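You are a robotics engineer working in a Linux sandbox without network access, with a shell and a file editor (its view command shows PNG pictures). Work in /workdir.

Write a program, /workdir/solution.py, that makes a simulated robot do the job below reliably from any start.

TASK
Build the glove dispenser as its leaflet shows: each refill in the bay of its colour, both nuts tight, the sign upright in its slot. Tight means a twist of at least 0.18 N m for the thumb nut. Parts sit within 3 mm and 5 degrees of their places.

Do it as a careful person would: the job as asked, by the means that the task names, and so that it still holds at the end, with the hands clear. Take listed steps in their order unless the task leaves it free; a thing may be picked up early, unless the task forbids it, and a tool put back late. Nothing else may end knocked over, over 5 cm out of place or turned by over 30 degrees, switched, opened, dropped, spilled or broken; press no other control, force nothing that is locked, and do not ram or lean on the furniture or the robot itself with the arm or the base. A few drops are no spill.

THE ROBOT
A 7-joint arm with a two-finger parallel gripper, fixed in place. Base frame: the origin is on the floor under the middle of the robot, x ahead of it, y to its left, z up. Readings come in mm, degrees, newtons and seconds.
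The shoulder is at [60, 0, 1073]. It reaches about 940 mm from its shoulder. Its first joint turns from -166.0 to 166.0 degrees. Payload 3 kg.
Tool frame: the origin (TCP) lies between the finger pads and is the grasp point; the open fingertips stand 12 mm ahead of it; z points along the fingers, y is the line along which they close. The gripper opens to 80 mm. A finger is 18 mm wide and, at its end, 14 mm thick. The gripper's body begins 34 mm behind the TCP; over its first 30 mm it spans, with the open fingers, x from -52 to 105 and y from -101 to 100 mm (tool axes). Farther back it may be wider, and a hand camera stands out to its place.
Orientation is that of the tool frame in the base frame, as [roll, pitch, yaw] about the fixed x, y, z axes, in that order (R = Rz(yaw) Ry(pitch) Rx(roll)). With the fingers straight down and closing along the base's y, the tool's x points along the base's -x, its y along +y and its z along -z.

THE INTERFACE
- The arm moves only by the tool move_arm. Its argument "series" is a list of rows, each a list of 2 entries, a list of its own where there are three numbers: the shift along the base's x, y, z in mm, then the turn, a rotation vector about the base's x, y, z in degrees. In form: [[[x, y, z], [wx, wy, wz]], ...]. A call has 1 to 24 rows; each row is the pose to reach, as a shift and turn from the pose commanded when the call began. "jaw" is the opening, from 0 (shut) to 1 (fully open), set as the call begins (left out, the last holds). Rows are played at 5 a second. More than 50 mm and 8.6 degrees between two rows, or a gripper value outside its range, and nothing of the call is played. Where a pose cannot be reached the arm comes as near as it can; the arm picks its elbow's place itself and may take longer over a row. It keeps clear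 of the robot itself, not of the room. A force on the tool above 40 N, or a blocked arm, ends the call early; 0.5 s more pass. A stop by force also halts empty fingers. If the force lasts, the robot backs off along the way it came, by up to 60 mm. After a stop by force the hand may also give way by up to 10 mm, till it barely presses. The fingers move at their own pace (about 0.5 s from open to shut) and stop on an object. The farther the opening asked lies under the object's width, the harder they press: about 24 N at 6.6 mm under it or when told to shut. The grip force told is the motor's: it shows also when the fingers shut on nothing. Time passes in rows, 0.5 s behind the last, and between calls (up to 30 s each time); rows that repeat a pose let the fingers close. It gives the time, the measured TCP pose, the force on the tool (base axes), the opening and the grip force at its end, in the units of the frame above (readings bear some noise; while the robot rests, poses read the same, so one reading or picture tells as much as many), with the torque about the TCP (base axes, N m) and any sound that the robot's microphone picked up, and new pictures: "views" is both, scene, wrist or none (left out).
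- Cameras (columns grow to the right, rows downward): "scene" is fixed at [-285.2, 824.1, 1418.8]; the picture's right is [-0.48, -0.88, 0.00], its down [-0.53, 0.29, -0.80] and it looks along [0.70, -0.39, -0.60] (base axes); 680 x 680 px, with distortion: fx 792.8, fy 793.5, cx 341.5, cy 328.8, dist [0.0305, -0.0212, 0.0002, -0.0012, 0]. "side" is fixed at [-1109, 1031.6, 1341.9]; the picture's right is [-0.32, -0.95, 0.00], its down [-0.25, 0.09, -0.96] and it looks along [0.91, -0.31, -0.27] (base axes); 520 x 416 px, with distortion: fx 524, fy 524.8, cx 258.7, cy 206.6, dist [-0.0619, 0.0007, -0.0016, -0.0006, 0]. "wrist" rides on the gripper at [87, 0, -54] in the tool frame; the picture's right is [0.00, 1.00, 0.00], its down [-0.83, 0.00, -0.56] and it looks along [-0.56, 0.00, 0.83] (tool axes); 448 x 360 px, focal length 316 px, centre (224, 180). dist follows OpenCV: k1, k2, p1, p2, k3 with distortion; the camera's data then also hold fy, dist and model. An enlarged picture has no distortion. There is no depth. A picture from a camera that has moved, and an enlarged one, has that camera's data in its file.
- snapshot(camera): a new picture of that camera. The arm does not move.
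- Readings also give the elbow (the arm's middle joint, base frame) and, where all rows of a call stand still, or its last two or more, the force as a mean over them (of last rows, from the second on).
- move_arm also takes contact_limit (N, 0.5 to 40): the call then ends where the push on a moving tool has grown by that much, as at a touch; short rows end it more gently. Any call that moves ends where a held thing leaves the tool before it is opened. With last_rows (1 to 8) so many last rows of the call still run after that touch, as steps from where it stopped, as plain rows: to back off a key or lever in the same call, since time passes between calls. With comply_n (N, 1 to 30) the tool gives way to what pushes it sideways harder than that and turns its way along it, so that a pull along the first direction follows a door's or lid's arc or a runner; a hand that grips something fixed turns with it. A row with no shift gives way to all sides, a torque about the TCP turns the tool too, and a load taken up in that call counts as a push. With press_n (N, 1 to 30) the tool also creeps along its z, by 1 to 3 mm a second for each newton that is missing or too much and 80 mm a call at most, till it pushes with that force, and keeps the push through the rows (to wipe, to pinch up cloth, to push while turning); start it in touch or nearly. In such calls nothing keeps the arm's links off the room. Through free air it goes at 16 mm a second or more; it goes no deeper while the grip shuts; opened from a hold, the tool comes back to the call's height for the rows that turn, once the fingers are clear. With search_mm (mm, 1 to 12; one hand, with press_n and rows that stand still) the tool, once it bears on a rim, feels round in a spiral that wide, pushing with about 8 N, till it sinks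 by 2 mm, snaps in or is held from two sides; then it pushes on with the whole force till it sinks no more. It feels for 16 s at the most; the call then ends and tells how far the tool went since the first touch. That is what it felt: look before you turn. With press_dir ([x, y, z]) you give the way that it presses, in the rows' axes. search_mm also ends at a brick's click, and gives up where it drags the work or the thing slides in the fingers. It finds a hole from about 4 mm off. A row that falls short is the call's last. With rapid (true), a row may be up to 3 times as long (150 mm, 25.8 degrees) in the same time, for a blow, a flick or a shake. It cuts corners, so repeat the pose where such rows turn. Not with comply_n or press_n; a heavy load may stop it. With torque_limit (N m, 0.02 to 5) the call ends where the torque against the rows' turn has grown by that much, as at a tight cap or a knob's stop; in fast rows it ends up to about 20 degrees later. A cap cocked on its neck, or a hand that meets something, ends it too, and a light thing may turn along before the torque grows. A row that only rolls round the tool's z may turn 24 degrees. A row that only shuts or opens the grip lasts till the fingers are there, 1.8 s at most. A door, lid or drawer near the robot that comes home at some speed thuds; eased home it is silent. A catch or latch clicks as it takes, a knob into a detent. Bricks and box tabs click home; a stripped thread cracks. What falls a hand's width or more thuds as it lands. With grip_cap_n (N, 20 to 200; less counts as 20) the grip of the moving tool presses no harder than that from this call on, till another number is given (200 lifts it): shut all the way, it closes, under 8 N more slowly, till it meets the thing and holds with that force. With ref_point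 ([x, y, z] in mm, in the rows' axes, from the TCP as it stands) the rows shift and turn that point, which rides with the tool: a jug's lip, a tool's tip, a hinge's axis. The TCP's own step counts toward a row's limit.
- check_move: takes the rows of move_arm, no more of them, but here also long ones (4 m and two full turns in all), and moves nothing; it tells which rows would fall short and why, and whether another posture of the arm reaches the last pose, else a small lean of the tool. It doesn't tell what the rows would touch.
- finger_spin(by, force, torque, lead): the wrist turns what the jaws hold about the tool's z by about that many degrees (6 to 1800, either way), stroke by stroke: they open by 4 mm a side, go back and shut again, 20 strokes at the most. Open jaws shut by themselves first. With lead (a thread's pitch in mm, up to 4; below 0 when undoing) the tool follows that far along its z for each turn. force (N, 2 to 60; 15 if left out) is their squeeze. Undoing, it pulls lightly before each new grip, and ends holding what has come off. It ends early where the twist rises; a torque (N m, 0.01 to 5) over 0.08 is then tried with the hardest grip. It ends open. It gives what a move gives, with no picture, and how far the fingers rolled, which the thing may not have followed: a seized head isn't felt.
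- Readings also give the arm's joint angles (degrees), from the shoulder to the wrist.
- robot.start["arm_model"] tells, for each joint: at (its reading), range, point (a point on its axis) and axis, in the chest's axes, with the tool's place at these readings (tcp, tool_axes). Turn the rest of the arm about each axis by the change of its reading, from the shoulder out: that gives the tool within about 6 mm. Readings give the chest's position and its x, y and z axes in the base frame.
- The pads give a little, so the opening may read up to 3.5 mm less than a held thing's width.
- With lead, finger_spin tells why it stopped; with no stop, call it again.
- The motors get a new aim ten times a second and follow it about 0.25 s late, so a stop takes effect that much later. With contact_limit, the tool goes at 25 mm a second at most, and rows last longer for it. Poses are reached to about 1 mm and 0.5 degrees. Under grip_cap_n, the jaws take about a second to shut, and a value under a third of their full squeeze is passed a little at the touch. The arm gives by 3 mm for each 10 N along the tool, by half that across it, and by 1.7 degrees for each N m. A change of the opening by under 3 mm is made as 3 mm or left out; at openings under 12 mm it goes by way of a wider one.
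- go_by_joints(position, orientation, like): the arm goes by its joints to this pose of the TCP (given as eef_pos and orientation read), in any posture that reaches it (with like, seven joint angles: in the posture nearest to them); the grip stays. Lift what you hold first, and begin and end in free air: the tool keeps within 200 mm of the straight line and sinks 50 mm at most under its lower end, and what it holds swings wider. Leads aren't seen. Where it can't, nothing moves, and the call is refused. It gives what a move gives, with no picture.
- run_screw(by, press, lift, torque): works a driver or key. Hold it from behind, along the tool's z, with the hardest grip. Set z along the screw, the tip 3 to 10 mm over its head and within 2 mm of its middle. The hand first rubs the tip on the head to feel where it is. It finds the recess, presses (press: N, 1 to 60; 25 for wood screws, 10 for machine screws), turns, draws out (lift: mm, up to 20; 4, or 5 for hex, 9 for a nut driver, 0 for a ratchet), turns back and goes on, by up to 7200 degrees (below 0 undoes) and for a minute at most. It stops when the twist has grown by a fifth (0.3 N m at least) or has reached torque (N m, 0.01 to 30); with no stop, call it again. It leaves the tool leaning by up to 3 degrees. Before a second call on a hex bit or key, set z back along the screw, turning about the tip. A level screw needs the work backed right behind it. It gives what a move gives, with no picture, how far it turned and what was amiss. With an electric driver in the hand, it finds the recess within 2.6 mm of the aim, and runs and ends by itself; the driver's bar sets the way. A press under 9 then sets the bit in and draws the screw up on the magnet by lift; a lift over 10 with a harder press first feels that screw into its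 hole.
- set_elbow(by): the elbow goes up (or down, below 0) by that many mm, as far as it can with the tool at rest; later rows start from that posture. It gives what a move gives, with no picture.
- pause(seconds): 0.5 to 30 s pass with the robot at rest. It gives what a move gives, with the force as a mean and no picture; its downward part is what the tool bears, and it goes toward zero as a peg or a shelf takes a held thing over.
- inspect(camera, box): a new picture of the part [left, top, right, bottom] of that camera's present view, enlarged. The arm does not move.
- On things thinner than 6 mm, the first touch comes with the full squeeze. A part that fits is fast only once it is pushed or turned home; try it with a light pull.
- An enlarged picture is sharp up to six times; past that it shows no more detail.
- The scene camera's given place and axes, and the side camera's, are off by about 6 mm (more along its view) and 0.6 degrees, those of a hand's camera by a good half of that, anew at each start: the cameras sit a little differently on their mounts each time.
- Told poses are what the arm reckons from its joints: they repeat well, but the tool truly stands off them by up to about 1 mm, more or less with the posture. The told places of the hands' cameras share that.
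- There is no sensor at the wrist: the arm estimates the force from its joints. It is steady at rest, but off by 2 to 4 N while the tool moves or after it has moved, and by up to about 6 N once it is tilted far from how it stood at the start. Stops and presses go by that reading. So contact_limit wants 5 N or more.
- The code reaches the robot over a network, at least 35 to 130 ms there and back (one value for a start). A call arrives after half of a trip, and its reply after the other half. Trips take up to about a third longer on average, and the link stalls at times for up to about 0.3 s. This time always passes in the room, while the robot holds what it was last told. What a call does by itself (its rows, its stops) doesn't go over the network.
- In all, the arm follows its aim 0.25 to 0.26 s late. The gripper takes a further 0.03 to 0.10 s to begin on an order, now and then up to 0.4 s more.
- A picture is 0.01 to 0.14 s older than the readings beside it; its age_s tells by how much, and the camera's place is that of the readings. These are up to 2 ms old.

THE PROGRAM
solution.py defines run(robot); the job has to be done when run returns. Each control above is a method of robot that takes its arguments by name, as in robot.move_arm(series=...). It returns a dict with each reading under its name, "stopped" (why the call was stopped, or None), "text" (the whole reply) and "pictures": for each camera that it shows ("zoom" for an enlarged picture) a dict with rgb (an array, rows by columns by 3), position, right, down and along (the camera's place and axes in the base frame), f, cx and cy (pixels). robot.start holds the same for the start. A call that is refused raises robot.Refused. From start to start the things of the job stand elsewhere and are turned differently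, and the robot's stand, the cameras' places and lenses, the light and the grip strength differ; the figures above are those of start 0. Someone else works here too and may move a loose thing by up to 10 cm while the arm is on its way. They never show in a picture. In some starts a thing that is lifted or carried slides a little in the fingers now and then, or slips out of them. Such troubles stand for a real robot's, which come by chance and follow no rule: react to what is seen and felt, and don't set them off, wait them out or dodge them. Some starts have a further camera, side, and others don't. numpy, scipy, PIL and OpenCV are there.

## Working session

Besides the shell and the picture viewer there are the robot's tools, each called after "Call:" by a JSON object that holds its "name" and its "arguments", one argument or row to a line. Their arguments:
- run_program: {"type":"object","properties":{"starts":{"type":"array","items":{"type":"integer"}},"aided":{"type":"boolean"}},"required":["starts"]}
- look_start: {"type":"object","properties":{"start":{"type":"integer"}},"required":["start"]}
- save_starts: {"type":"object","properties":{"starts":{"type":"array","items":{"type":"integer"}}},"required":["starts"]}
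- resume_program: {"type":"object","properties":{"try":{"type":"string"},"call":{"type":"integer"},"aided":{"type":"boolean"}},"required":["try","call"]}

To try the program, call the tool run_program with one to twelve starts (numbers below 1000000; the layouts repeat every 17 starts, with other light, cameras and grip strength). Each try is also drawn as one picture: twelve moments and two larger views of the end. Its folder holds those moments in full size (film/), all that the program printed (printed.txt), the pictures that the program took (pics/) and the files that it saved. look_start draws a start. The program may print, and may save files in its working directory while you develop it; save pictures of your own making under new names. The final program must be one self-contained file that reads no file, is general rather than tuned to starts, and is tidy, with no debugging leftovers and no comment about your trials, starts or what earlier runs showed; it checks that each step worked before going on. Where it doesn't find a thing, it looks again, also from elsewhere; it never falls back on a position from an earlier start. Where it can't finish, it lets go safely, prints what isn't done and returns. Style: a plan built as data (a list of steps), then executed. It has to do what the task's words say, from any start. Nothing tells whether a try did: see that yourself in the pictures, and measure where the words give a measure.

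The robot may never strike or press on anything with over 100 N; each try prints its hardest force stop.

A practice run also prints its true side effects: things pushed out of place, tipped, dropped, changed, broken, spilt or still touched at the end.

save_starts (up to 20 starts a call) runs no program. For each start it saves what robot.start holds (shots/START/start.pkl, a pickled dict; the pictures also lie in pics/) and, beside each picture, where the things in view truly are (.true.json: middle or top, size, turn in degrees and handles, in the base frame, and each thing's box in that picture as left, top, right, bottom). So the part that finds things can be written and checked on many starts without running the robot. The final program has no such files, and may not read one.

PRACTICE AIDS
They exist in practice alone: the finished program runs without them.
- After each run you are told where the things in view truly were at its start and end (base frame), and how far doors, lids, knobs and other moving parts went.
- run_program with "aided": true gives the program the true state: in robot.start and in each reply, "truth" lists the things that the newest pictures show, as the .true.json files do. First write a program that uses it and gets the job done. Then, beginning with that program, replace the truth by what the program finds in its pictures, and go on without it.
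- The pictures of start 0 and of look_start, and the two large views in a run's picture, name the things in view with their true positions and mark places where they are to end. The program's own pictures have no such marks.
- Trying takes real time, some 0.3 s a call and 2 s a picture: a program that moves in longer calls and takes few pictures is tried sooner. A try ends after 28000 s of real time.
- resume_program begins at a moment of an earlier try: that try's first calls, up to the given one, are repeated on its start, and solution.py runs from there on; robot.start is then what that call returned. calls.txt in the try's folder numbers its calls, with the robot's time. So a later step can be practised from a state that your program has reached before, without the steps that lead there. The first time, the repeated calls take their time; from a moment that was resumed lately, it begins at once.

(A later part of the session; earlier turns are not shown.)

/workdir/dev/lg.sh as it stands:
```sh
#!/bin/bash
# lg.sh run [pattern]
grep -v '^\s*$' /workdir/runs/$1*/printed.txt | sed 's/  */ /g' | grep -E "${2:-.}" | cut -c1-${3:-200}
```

```bash
cd /workdir; dev/lg.sh 018 "." 150 | sed -n '1,/fit thumb/p' | grep -E "CENTRE|check_seat x|MOUNT|^> (fit)|^!|OFF|search| x[2-9]|Trace|Error" | sed 's/ at .*//' ; dev/lg.sh 018 "." 260 | sed -n '/fit thumb/,$p' | grep -E "FIT|OFF|^> (fit)|^!|rolled|HEIGHT|TQ|search|Trace|Error|done" | sed 's/ at .*//'
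```

```text
 MOUNT [ 1.82 2.32 1.65 0.25 0.02 -0.34] BASE [433.85 482.48 730.84] -47.0390748315049
> fit cheek
 CENTRE (np.float64(-1.1434918026262582),)
 OFF [ 0.27 0.22 91.91 0.05 -0.02 -0.12]
 OFF [-0.03 0.17 0.84 -0.03 0.11 -0.18]
 FIT10 check_seat x1 sup 1.00 col 1.00 seen 0.88 moved [0.48 0.77 0.84 0.15 0.38 0. ]
> fit cheek
 OFF [ 0.12 0.51 92.89 -0.13 -0.11 0.2 ]
 OFF [ 0.54 0.04 82.46 0.44 -0.29 0.09]
 #91 t124 move_a 5 [[0.0, 0.0, 0.0], [0.0, 0.0, 0.0]] {'press_n': 10, 'search_mm': 3, 'press_dir': [0, 0, -1]} -> [506.0, 400.6, 795.2] F[2.0, -1.1, -
 OFF [-0.22 -0.36 2.04 -0.06 -0.49 -0.31]
 OFF [-0.22 -0.36 2.04 -0.06 -0.49 -0.31]
 OFF [-0.23 0.48 -0.43 -0.06 -0.73 -0.25]
 FIT21 check_seat x1 sup 1.00 col 1.00 seen 0.78 moved [ 0.57 0.06 -0.88 -0.14 0.28 -0.18]
> fit blue refill
 OFF [-0.15 -0.27 5.66 0.09 0.07 0.24]
 OFF [ 0.5 -1.11 -0.96 -0.34 -0.04 0.16]
 FIT31 check_seat x1 sup 0.98 col 1.00 seen 0.92 moved [ 0.48 -1.24 -1.36 0.6 0.38 -0.13]
> fit green refill
 OFF [-0.04 -0.09 5.84 0.06 0.1 0.22]
 OFF [ 0.08 -1.26 0.43 -0.68 0.37 0.39]
 FIT41 check_seat x1 sup 0.97 col 1.00 seen 0.91 moved [ 0. -0.14 -0.63 0.34 0.04 0.48]
> fit orange refill
 OFF [-0.47 -0.4 5.73 -0.11 -0.15 -0.08]
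 OFF [ 0.2 -1.02 -0.67 -0.09 -0.01 0.15]
 FIT51 check_seat x1 sup 0.89 col 0.97 seen 0.92 moved [ 0.04 -0.21 -0.51 0.24 -0.03 0.32]
> fit keeper bar
 FIT52 see_loose x2 sup 0.94 col 1.00 seen 0.80 moved [ 3.87 3.46 -0.46 0.01 0.02 -0.1 ]
 OFF [-0.08 0.33 20.87 -0.68 -0. 0.1 ]
 OFF [-0.17 0.71 9.95 -5.67 0.12 0.02]
 #237 t278 move_a 5 [[0.0, 0.0, 0.0], [0.0, 0.0, 0.0]] {'press_n': 10, 'search_mm': 3, 'press_dir': [0, 0, -1]} -> [499.0, 474.8, 818.0] F[1.4, 0.2, 0
 OFF [-1.43 0.58 0.68 -3.56 0.25 -1.16]
 OFF [-1.43 0.58 0.68 -3.56 0.25 -1.16]
 OFF [-1.38 0.53 0.11 -0.9 0.24 -1.08]
 FIT61 refit_base x2 sup 0.91 col 1.00 seen 0.51 moved [ 0.86 2.64 -1.69 0.03 -0.03 -0.42]
 FIT62 check_seat x1 sup 0.95 col 1.00 seen 0.90 moved [ 0.48 0.26 0.04 0.09 -0.07 -0.28]
> fit thumb nut
> fit thumb nut
 FIT63 see_loose x1 sup 0.94 col 1.00 seen 1.00 moved [-1.79 3.26 0.72 0.2 0.29 0. ]
 FIT64 see_loose x1 sup 0.96 col 1.00 seen 1.00 moved [ 0.52 -0.05 -0.59 -0.03 -0.08 0. ]
 FIT65 see_load x45 sup 0.67 col 1.00 seen 0.82 moved [ 2.42 -2.07 -2.28 -1.43 0.49 0.02]
 FIT66 refit_base x2 sup 0.81 col 0.50 seen 0.30 moved [ 0.35 2.11 0.59 -0.01 0.01 -0.12]
 FIT67 see_load x1 sup 0.94 col 1.00 seen 0.81 moved [ 0.41 1.12 1.91 0.93 -0.04 0.01]
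 FIT68 refit_base x1 sup 0.87 col 0.50 seen 0.21 moved [-0.44 0.01 0.65 -0.01 -0.06 -0.01]
 FIT69 refine_base x1 sup 0.93 col 0.50 seen 0.05 moved [-0.1 -0.07 0.17 0. 0. 0. ]
 OFF [ 0.01 0.27 9.24 0.02 -0.19 0.13]
 FIT70 see_load x1 sup 0.92 col 1.00 seen 0.81 moved [-0.05 -0.42 0.15 -0.05 -0.07 -0. ]
 OFF [-0.19 0.05 5.99 -0.03 -0.06 0.13]
 FIT71 see_loose x1 sup 0.96 col 1.00 seen 1.00 moved [-0.05 0.5 0.2 0.36 0.1 0. ]
HEIGHT 6.285839961461193
 TEXT mean force: [1.34, -1.21, -1.29] | wrist_torque: [0.08, 0.04, -0.1] | fingers rolled: 960.0 | strokes: 6
 FIT72 see_loose x1 sup 0.95 col 1.00 seen 1.00 moved [-0.52 -1.16 0.39 -0.13 -0.16 -0. ]
HEIGHT 2.9744042291301866
 TEXT mean force: [0.36, -1.05, -1.61] | wrist_torque: [0.17, -0.05, -0.17] | fingers rolled: 900.0 | strokes: 6
 FIT73 see_loose x1 sup 0.95 col 1.00 seen 1.00 moved [ 1.02 -0.38 1.77 0.03 -0.06 -0. ]
HEIGHT 0.547260602748338
 TEXT mean force: [1.41, -0.25, -1.34] | wrist_torque: [0.03, 0.06, -0.12] | fingers rolled: 301.0 | strokes: 5 | stopped: the twist
 FIT74 see_loose x1 sup 0.90 col 1.00 seen 1.00 moved [ 0.66 2.82 0.74 -0.08 0.2 0. ]
HEIGHT 0.0947377303346002
TQ open [0.13, 0.01, -0.04] -108.5 -3.1 [1.2, -0.1, -0.7]
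TQ open+5 [-0.04, 0.08, 0.03] -103.6 -7.5 [2.8, 0.2, -0.8]
TQ open-5 [-0.08, 0.14, 0.05] -108.6 -3.1 [1.8, 1.0, -0.5]
TQ shut [-0.18, 0.02, -0.12] -108.6 -3.0 [4.4, -0.3, -0.5]
TQ cw1 [-0.22, -0.01, 0.08] -109.1 -2.8 [4.4, -1.0, 0.2]
TQ cw2 [-0.08, 0.12, -0.08] -110.1 -1.8 [5.2, -0.9, -0.9]
TQ cw3 [0.1, 0.23, 0.17] -111.0 -1.0 [5.4, -1.4, -1.1]
TQ cw4 [-0.28, -0.21, 0.15] -111.9 -0.1 [4.4, -0.6, -1.5]
TQ cw5 [-0.13, -0.11, 0.09] -113.2 1.0 [5.0, -0.5, -1.3]
TQ cw6 [-0.12, -0.1, 0.08] -113.9 1.7 [4.9, -0.7, -1.5]
TQ ccw1 [-0.06, -0.04, -0.09] -113.3 1.2 [6.5, 1.7, -1.5]
TQ ccw2 [-0.16, -0.12, -0.09] -112.5 0.5 [4.6, -0.6, -1.8]
TQ ccw3 [-0.22, -0.23, -0.08] -111.5 -0.7 [3.6, -1.1, -0.9]
TQ ccw4 [0.15, 0.27, -0.09] -110.6 -1.4 [4.5, -1.5, -1.2]
TQ ccw5 [0.1, 0.25, -0.01] -109.8 -2.1 [4.0, -1.0, -1.4]
TQ ccw6 [0.04, 0.04, -0.27] -108.7 -2.9 [3.6, -1.3, -0.9]
TQ ccw7 [0.01, 0.23, -0.15] -108.0 -3.5 [4.1, -0.5, -0.9]
TQ ccw8 [-0.07, 0.11, -0.28] -106.7 -4.6 [4.6, -0.9, -1.1]
TQ ccw9 [0.08, 0.07, -0.13] -105.8 -5.6 [4.5, -1.4, -1.1]
TQ ccw10 [-0.12, -0.11, -0.29] -104.9 -6.4 [4.8, -0.9, -1.6]
TQ ccw11 [-0.08, 0.2, -0.25] -103.6 -7.4 [5.5, -1.2, -0.8]
TQ ccw12 [0.15, 0.25, -0.1] -102.9 -8.0 [5.5, -1.9, -0.7]
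TQ ccw13 [0.09, 0.35, -0.14] -101.8 -9.1 [4.7, -1.9, -0.3]
TQ ccw14 [0.0, 0.34, -0.24] -100.9 -9.9 [4.5, -1.8, -0.5]
TQ open [-0.03, -0.04, -0.17] -100.4 -10.3 [1.3, 0.1, -0.7]
 TEXT mean force: [0.89, -0.67, -0.9] | wrist_torque: [-0.04, 0.2, -0.08] | fingers rolled: 180.0 | strokes: 4
 FIT75 refit_base x1 sup 0.88 col 1.00 seen 0.31 moved [-2.6 -1.36 -1.44 0.01 0. 0.02]
 FIT76 check_seat x1 sup 0.76 col 1.00 seen 1.00 moved [ 0.31 -0.12 -0.02 -0.12 -0.26 -0. ]
> fit thumb nut
 FIT77 see_loose x1 sup 0.93 col 1.00 seen 1.00 moved [-1.66 2.54 -0.12 -0.05 0.15 0. ]
 FIT78 see_loose x1 sup 0.96 col 1.00 seen 1.00 moved [-0.07 0.33 0. 0.07 0.09 0. ]
 FIT79 see_load x1 sup 0.90 col 1.00 seen 0.81 moved [ 2.61 -2.25 -0.87 -0.15 0.09 -0. ]
 FIT80 refit_base x1 sup 0.84 col 0.50 seen 0.10 moved [-0.7 1.42 0.5 0.01 -0.01 -0.34]
 FIT81 see_load x1 sup 0.92 col 1.00 seen 0.81 moved [ 0. 0.39 0.21 0.05 -0.15 0. ]
 FIT82 refit_base x9 sup 0.74 col 0.50 seen 0.08 moved [-0.35 -0.38 0.33 0. -0.01 -0.03]
 FIT83 refine_base x1 sup 0.92 col 0.50 seen 0.04 moved [-0.01 -0.45 -0.09 -0. 0. 0. ]
 OFF [-0.35 -0.01 9.6 0.14 -0.06 -0.24]
 FIT84 see_load x1 sup 0.92 col 1.00 seen 0.79 moved [ 0.4 -0.23 -0.07 -0.21 0.07 0. ]
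 OFF [ 0.12 0.13 5.93 -0.07 0.02 -0.24]
 FIT85 see_loose x1 sup 0.92 col 1.00 seen 1.00 moved [0.02 0.43 0.24 0.23 0.02 0. ]
HEIGHT 6.265971569413523
 TEXT mean force: [0.3, -0.8, -1.33] | wrist_torque: [0.09, 0.04, -0.2] | fingers rolled: 1030.0 | strokes: 7
 FIT86 see_loose x1 sup 0.94 col 1.00 seen 1.00 moved [-3.09 -0.59 0.25 -0.08 -0.2 -0. ]
HEIGHT 2.820437550152292
 TEXT mean force: [2.17, 0.19, -1.22] | wrist_torque: [-0.18, 0.4, -0.18] | fingers rolled: 1080.0 | strokes: 7
 FIT87 see_loose x1 sup 0.88 col 1.00 seen 1.00 moved [-0.24 -0.07 0.35 -0.09 -0.03 -0. ]
HEIGHT -0.12831560466463543
 TEXT mean force: [1.94, -0.03, -1.11] | wrist_torque: [0.08, 0.16, -0.14] | fingers rolled: 219.0 | strokes: 4 | stopped: the twist
 FIT88 see_loose x1 sup 0.88 col 1.00 seen 1.00 moved [2.51 1.79 0.99 0.06 0.17 0. ]
HEIGHT 0.37156627617798677
TQ open [-0.15, 0.33, -0.06] -67.7 -57.6 [2.8, 0.9, -1.6]
TQ open+5 [-0.21, 0.21, -0.18] -62.7 -62.0 [2.8, 0.8, -1.8]
TQ open-5 [0.11, 0.26, -0.15] -67.5 -57.7 [3.3, -0.8, -0.7]
TQ shut [0.11, -0.01, -0.16] -67.4 -57.7 [5.7, -1.1, -0.8]
TQ cw1 [0.04, 0.5, 0.04] -68.2 -56.9 [6.8, -1.4, -1.1]
TQ cw2 [0.11, 0.17, 0.28] -69.1 -56.2 [2.8, -1.4, 0.1]
TQ cw3 [-0.02, 0.33, 0.08] -70.0 -55.4 [3.1, -0.7, 0.1]
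TQ cw4 [-0.12, 0.27, -0.02] -71.3 -54.3 [4.2, 0.6, -0.3]
TQ cw5 [-0.11, -0.06, 0.03] -72.0 -53.7 [3.5, 1.0, -0.1]
TQ cw6 [-0.14, 0.35, 0.04] -73.1 -52.7 [3.6, 0.8, 0.2]
TQ open [-0.05, 0.19, -0.06] -73.6 -52.2 [3.2, 0.5, 0.2]
 TEXT mean force: [2.51, -1.76, 0.16] | wrist_torque: [0.27, 0.23, -0.09] | fingers rolled: 180.0 | strokes: 2
 FIT89 refit_base x4 sup 0.87 col 0.39 seen 0.31 moved [ 3.66 -1.26 -0.11 -0.01 -0. -0.06]
 FIT90 check_seat x1 sup 0.82 col 1.00 seen 1.00 moved [ 0.21 0.18 0.88 -0. 0.31 0. ]
> fit sign
 FIT91 see_loose x1 sup 1.00 col 1.00 seen 0.71 moved [ 1.53 0.77 0.59 0.2 -0.1 -0.2 ]
 FIT92 see_loose x1 sup 0.89 col 1.00 seen 0.73 moved [ 0.56 -0. -0.43 0.07 -0.22 0.02]
 FIT93 see_load x1 sup 0.98 col 1.00 seen 0.64 moved [ 0.3 -1.35 -0.66 -0.01 0.03 -0.08]
 FIT94 refit_base x1 sup 0.84 col 1.00 seen 0.41 moved [-1.97 -1.19 0.57 0.01 -0.02 0.18]
 FIT95 see_load x1 sup 0.97 col 1.00 seen 0.63 moved [ 0. 0.69 0.14 -0.02 0.01 0.08]
 FIT96 refit_base x1 sup 0.88 col 0.50 seen 0.32 moved [ 0.27 -0.41 -0.02 0.06 -0.04 -0.15]
 FIT97 refine_base x1 sup 0.93 col 0.50 seen 0.07 moved [ 0.02 0.02 0.07 0. 0. -0. ]
 OFF [-0.14 -0.57 10.98 -0.18 0.26 -0. ]
 FIT98 see_load x1 sup 0.99 col 1.00 seen 0.61 moved [ 0.12 0.77 0.21 0.4 -0.1 0. ]
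 OFF [-0.38 0.44 -1.44 0.32 0.06 0. ]
 FIT99 refit_base x1 sup 0.87 col 0.96 seen 0.59 moved [ 0.66 0.6 -1.58 -0. 0.02 0.13]
 FIT100 check_seat x1 sup 1.00 col 1.00 seen 0.53 moved [-0.06 0.55 -0.37 -0.06 -0.03 0.08]
all done
```

```bash
cd /workdir; ls; ls dev dev/src; wc -l dev/src/*.py; cat dev/build.py; cat dev/dbg.py; cat dev/ex2.py
```

```text
dev
pics
runs
shots
solution.py
start0
v
dev:
build.py
cal009.pkl
dbg.py
draw.py
e_step.py
ex1.py
ex2.py
ex_lib.py
lay.py
lg.sh
meas.py
meas2.py
meas3.py
mont.py
off.py
probe.py
rect.py
sol.py
src
t1.py
v1.py
v2.py
v3.py
v4.py
v5.py
v6.py
v7.py
v8.py
v9.py

dev/src:
a_geometry.py
b_shapes.py
c_vision.py
d_arm.py
e_kit.py
f_bench.py
g_build.py
  106 dev/src/a_geometry.py
  208 dev/src/b_shapes.py
  319 dev/src/c_vision.py
  127 dev/src/d_arm.py
   34 dev/src/e_kit.py
  223 dev/src/f_bench.py
  271 dev/src/g_build.py
 1288 total
import sys,glob
parts=sorted(glob.glob('/workdir/dev/src/*.py'))
src=''.join(open(p).read() for p in parts)
for extra in sys.argv[1:]: src+='\n\n'+open(extra).read()
open('/workdir/solution.py','w').write(src)
open('/workdir/dev/sol.py','w').write(''.join(open(p).read() for p in parts))
import sys, pickle, traceback, time as _time
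np.set_printoptions(precision=2, suppress=True, linewidth=220)
LOG = []
class Spy:
    def __init__(self, robot):
        self._r = robot; self.start = robot.start; self.Refused = robot.Refused; self.n = 0; self.truth = {}
    def __getattr__(self, name):
        def call(**kw):
            r = getattr(self._r, name)(**kw); self.n += 1
            for t in r.get("truth") or []: self.truth.setdefault(t["name"], []).append(t)
            if "eef_pos" in r and name not in ("snapshot", "inspect"):
                o = {k: (round(v, 2) if isinstance(v, float) else v) for k, v in kw.items() if k != "series"}
                s = kw.get("series")
                print(f"  #{self.n} t{r['time_s']:.0f} {name[:6]} {len(s) if s else ''} {s[-1] if s else ''} {o or ''} -> {r['eef_pos']} F{r['contact_force']} g{r['finger_gap']}/{r['finger_force']} q7 {r['joint angles'][6]} ez {r['elbow'][2]:.0f} {r['stopped'] or ''}")
                if r["stopped"] or name != "move_arm" or "sound" in r["text"] or "hear" in r["text"]: print("     TEXT", " | ".join(l for l in r["text"].splitlines() if not l.startswith(("time_s", "eef_pos", "orient", "contact_f", "finger_g", "finger_f", "joint", "elbow", "chest", "truth"))))
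            return r
        return call
_fit_shape = fit_shape
def overlay(pic, shape, pose, boxes):
    k = 1.4
    im = cv2.resize((255 * (np.clip(pic.image[..., ::-1], 0, 255) / 255.) ** .7).astype(np.uint8), None, fx=k, fy=k, interpolation=cv2.INTER_CUBIC)
    m = Matches(pic, shape, pose, boxes, 0.6)
    if m.count:
        for u, ok in zip(pic.project(carry(pose, m.local))[0], m.near * m.firmness):
            cv2.circle(im, tuple((((u + .5) * k - .5) * 8).astype(int).tolist()), 7, (0, 255, 0) if ok > .5 else (0, 0, 255), -1, cv2.LINE_AA, 3)
    return im
def fit_shape(pictures, shape, guess, slack, boxes=(), *a, **kw):
    f = _fit_shape(pictures, shape, guess, slack, boxes, *a, **kw); f.dbg = (pictures, shape, guess, boxes)
    who = sys._getframe(1).f_code.co_name
    if who in ("refine_base", "check_seat"): show(f, who, 1)
    return f
def show(f, who, tries):
    pictures, shape, guess, boxes = f.dbg
    n = len(LOG); LOG.append(0)
    print(f" FIT{n} {who} x{tries} sup {f.support:.2f} col {f.colour:.2f} seen {f.seen:.2f} moved {to_twist(inverse(guess) @ f.pose)} at {f.pose[:3, 3]} yaw {bearing(f.pose[:3, 0]):.2f} sd {np.sqrt(np.diag(np.linalg.inv(f.information)))}")
    cv2.imwrite(f"fit{n:03d}.jpg", np.hstack([overlay(p, shape, f.pose, boxes) for p in pictures]))
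_best_fit = best_fit
def best_fit(guesses, fit, enough):
    used = []
    def g(x): used.append(x); return fit(x)
    f = _best_fit(guesses, g, enough); f.dbg = (f.dbg[0], f.dbg[1], used[0], f.dbg[3])
    show(f, sys._getframe(1).f_code.co_name, len(used))
    return f
def _trace(cls, name):
    fn = getattr(cls, name)
    def w(self, *a, **k):
        if name not in ("plan_grasp", "off_seat"): print(f"> {name}", *[x.name if isinstance(x, Kind) else x.kind.name for x in a if isinstance(x, (Kind, Part))])
        try:
            r = fn(self, *a, **k)
        except Trouble as e:
            print(f"! {name}: {e}"); raise
        if name == "plan_grasp": print(f" GRASP {a[0].kind.name} cost {r.cost:.2f} gap {r.gap} grip {to_twist(inverse(r.grip))[:3]} pitch {np.degrees(np.arccos(min(1,-r.tool[2,2]))):.0f} posture {np.array(self.arm.posture(r.tool))} {np.array(self.arm.posture(self.bench.base @ r.seat @ inverse(r.grip)))}")
        if name == "off_seat": print(" OFF", r)
        if name == "centre_camera" and cls is Bench: print(" CENTRE", a)
        if name == "calibrate": print(" MOUNT", to_twist(self.mount), "BASE", self.base[:3, 3], bearing(self.base[:3, 0]))
        if name == "survey": print(" PARTS", [(p.kind.name, None if p.pose is None else np.round(p.pose[:3, 3], 1).tolist()) for p in self.parts])
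        return r
    setattr(cls, name, w)
for _c in (Bench, Builder):
    for _n in list(vars(_c)):
        if callable(getattr(_c, _n)) and _n not in ("__init__", "boxes", "picture", "snap", "zoom", "travel", "view_pose", "around", "fit_part", "candidates", "risk", "place_base", "see_load", "refit_base", "refine_base", "over_seat", "assembly", "viewing_pose", "see_loose", "look_at", "solve_mount", "spot_base") and not _n.startswith("_"): _trace(_c, _n)
_run = run
def run(robot):
    try:
        _run(Spy(robot))
    except Exception:
        print(traceback.format_exc()[-700:])
    print("cpu", _time.process_time()); print(("\u200b" * 1) + " " * 2600)
_tighten = Builder.tighten
def tighten(self, nut, seat):
    _tighten(self, nut, seat); arm = self.arm
    def tq(tag):
        r = self.robot.pause(seconds=0.5); arm.note(r); print("TQ", tag, r["wrist_torque"], round(heading_of(arm.pose), 2), r["joint angles"][6], r["contact_force"])
    tq("open"); arm.nudge(np.r_[NONE, 0, 0, 5]); tq("open+5"); arm.nudge(np.r_[NONE, 0, 0, -5]); tq("open-5")
    arm.set_jaws(0); tq("shut")
    for k in range(6): arm.nudge(np.r_[NONE, 0, 0, -1]); tq(f"cw{k+1}")
    if seat[0, 3] < 0:
        for k in range(14): arm.nudge(np.r_[NONE, 0, 0, 1]); tq(f"ccw{k+1}")
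    arm.set_jaws(38); tq("open")
    arm.note(self.robot.finger_spin(by=180, lead=1.0, torque=TWIST))
Builder.tighten = tighten
```

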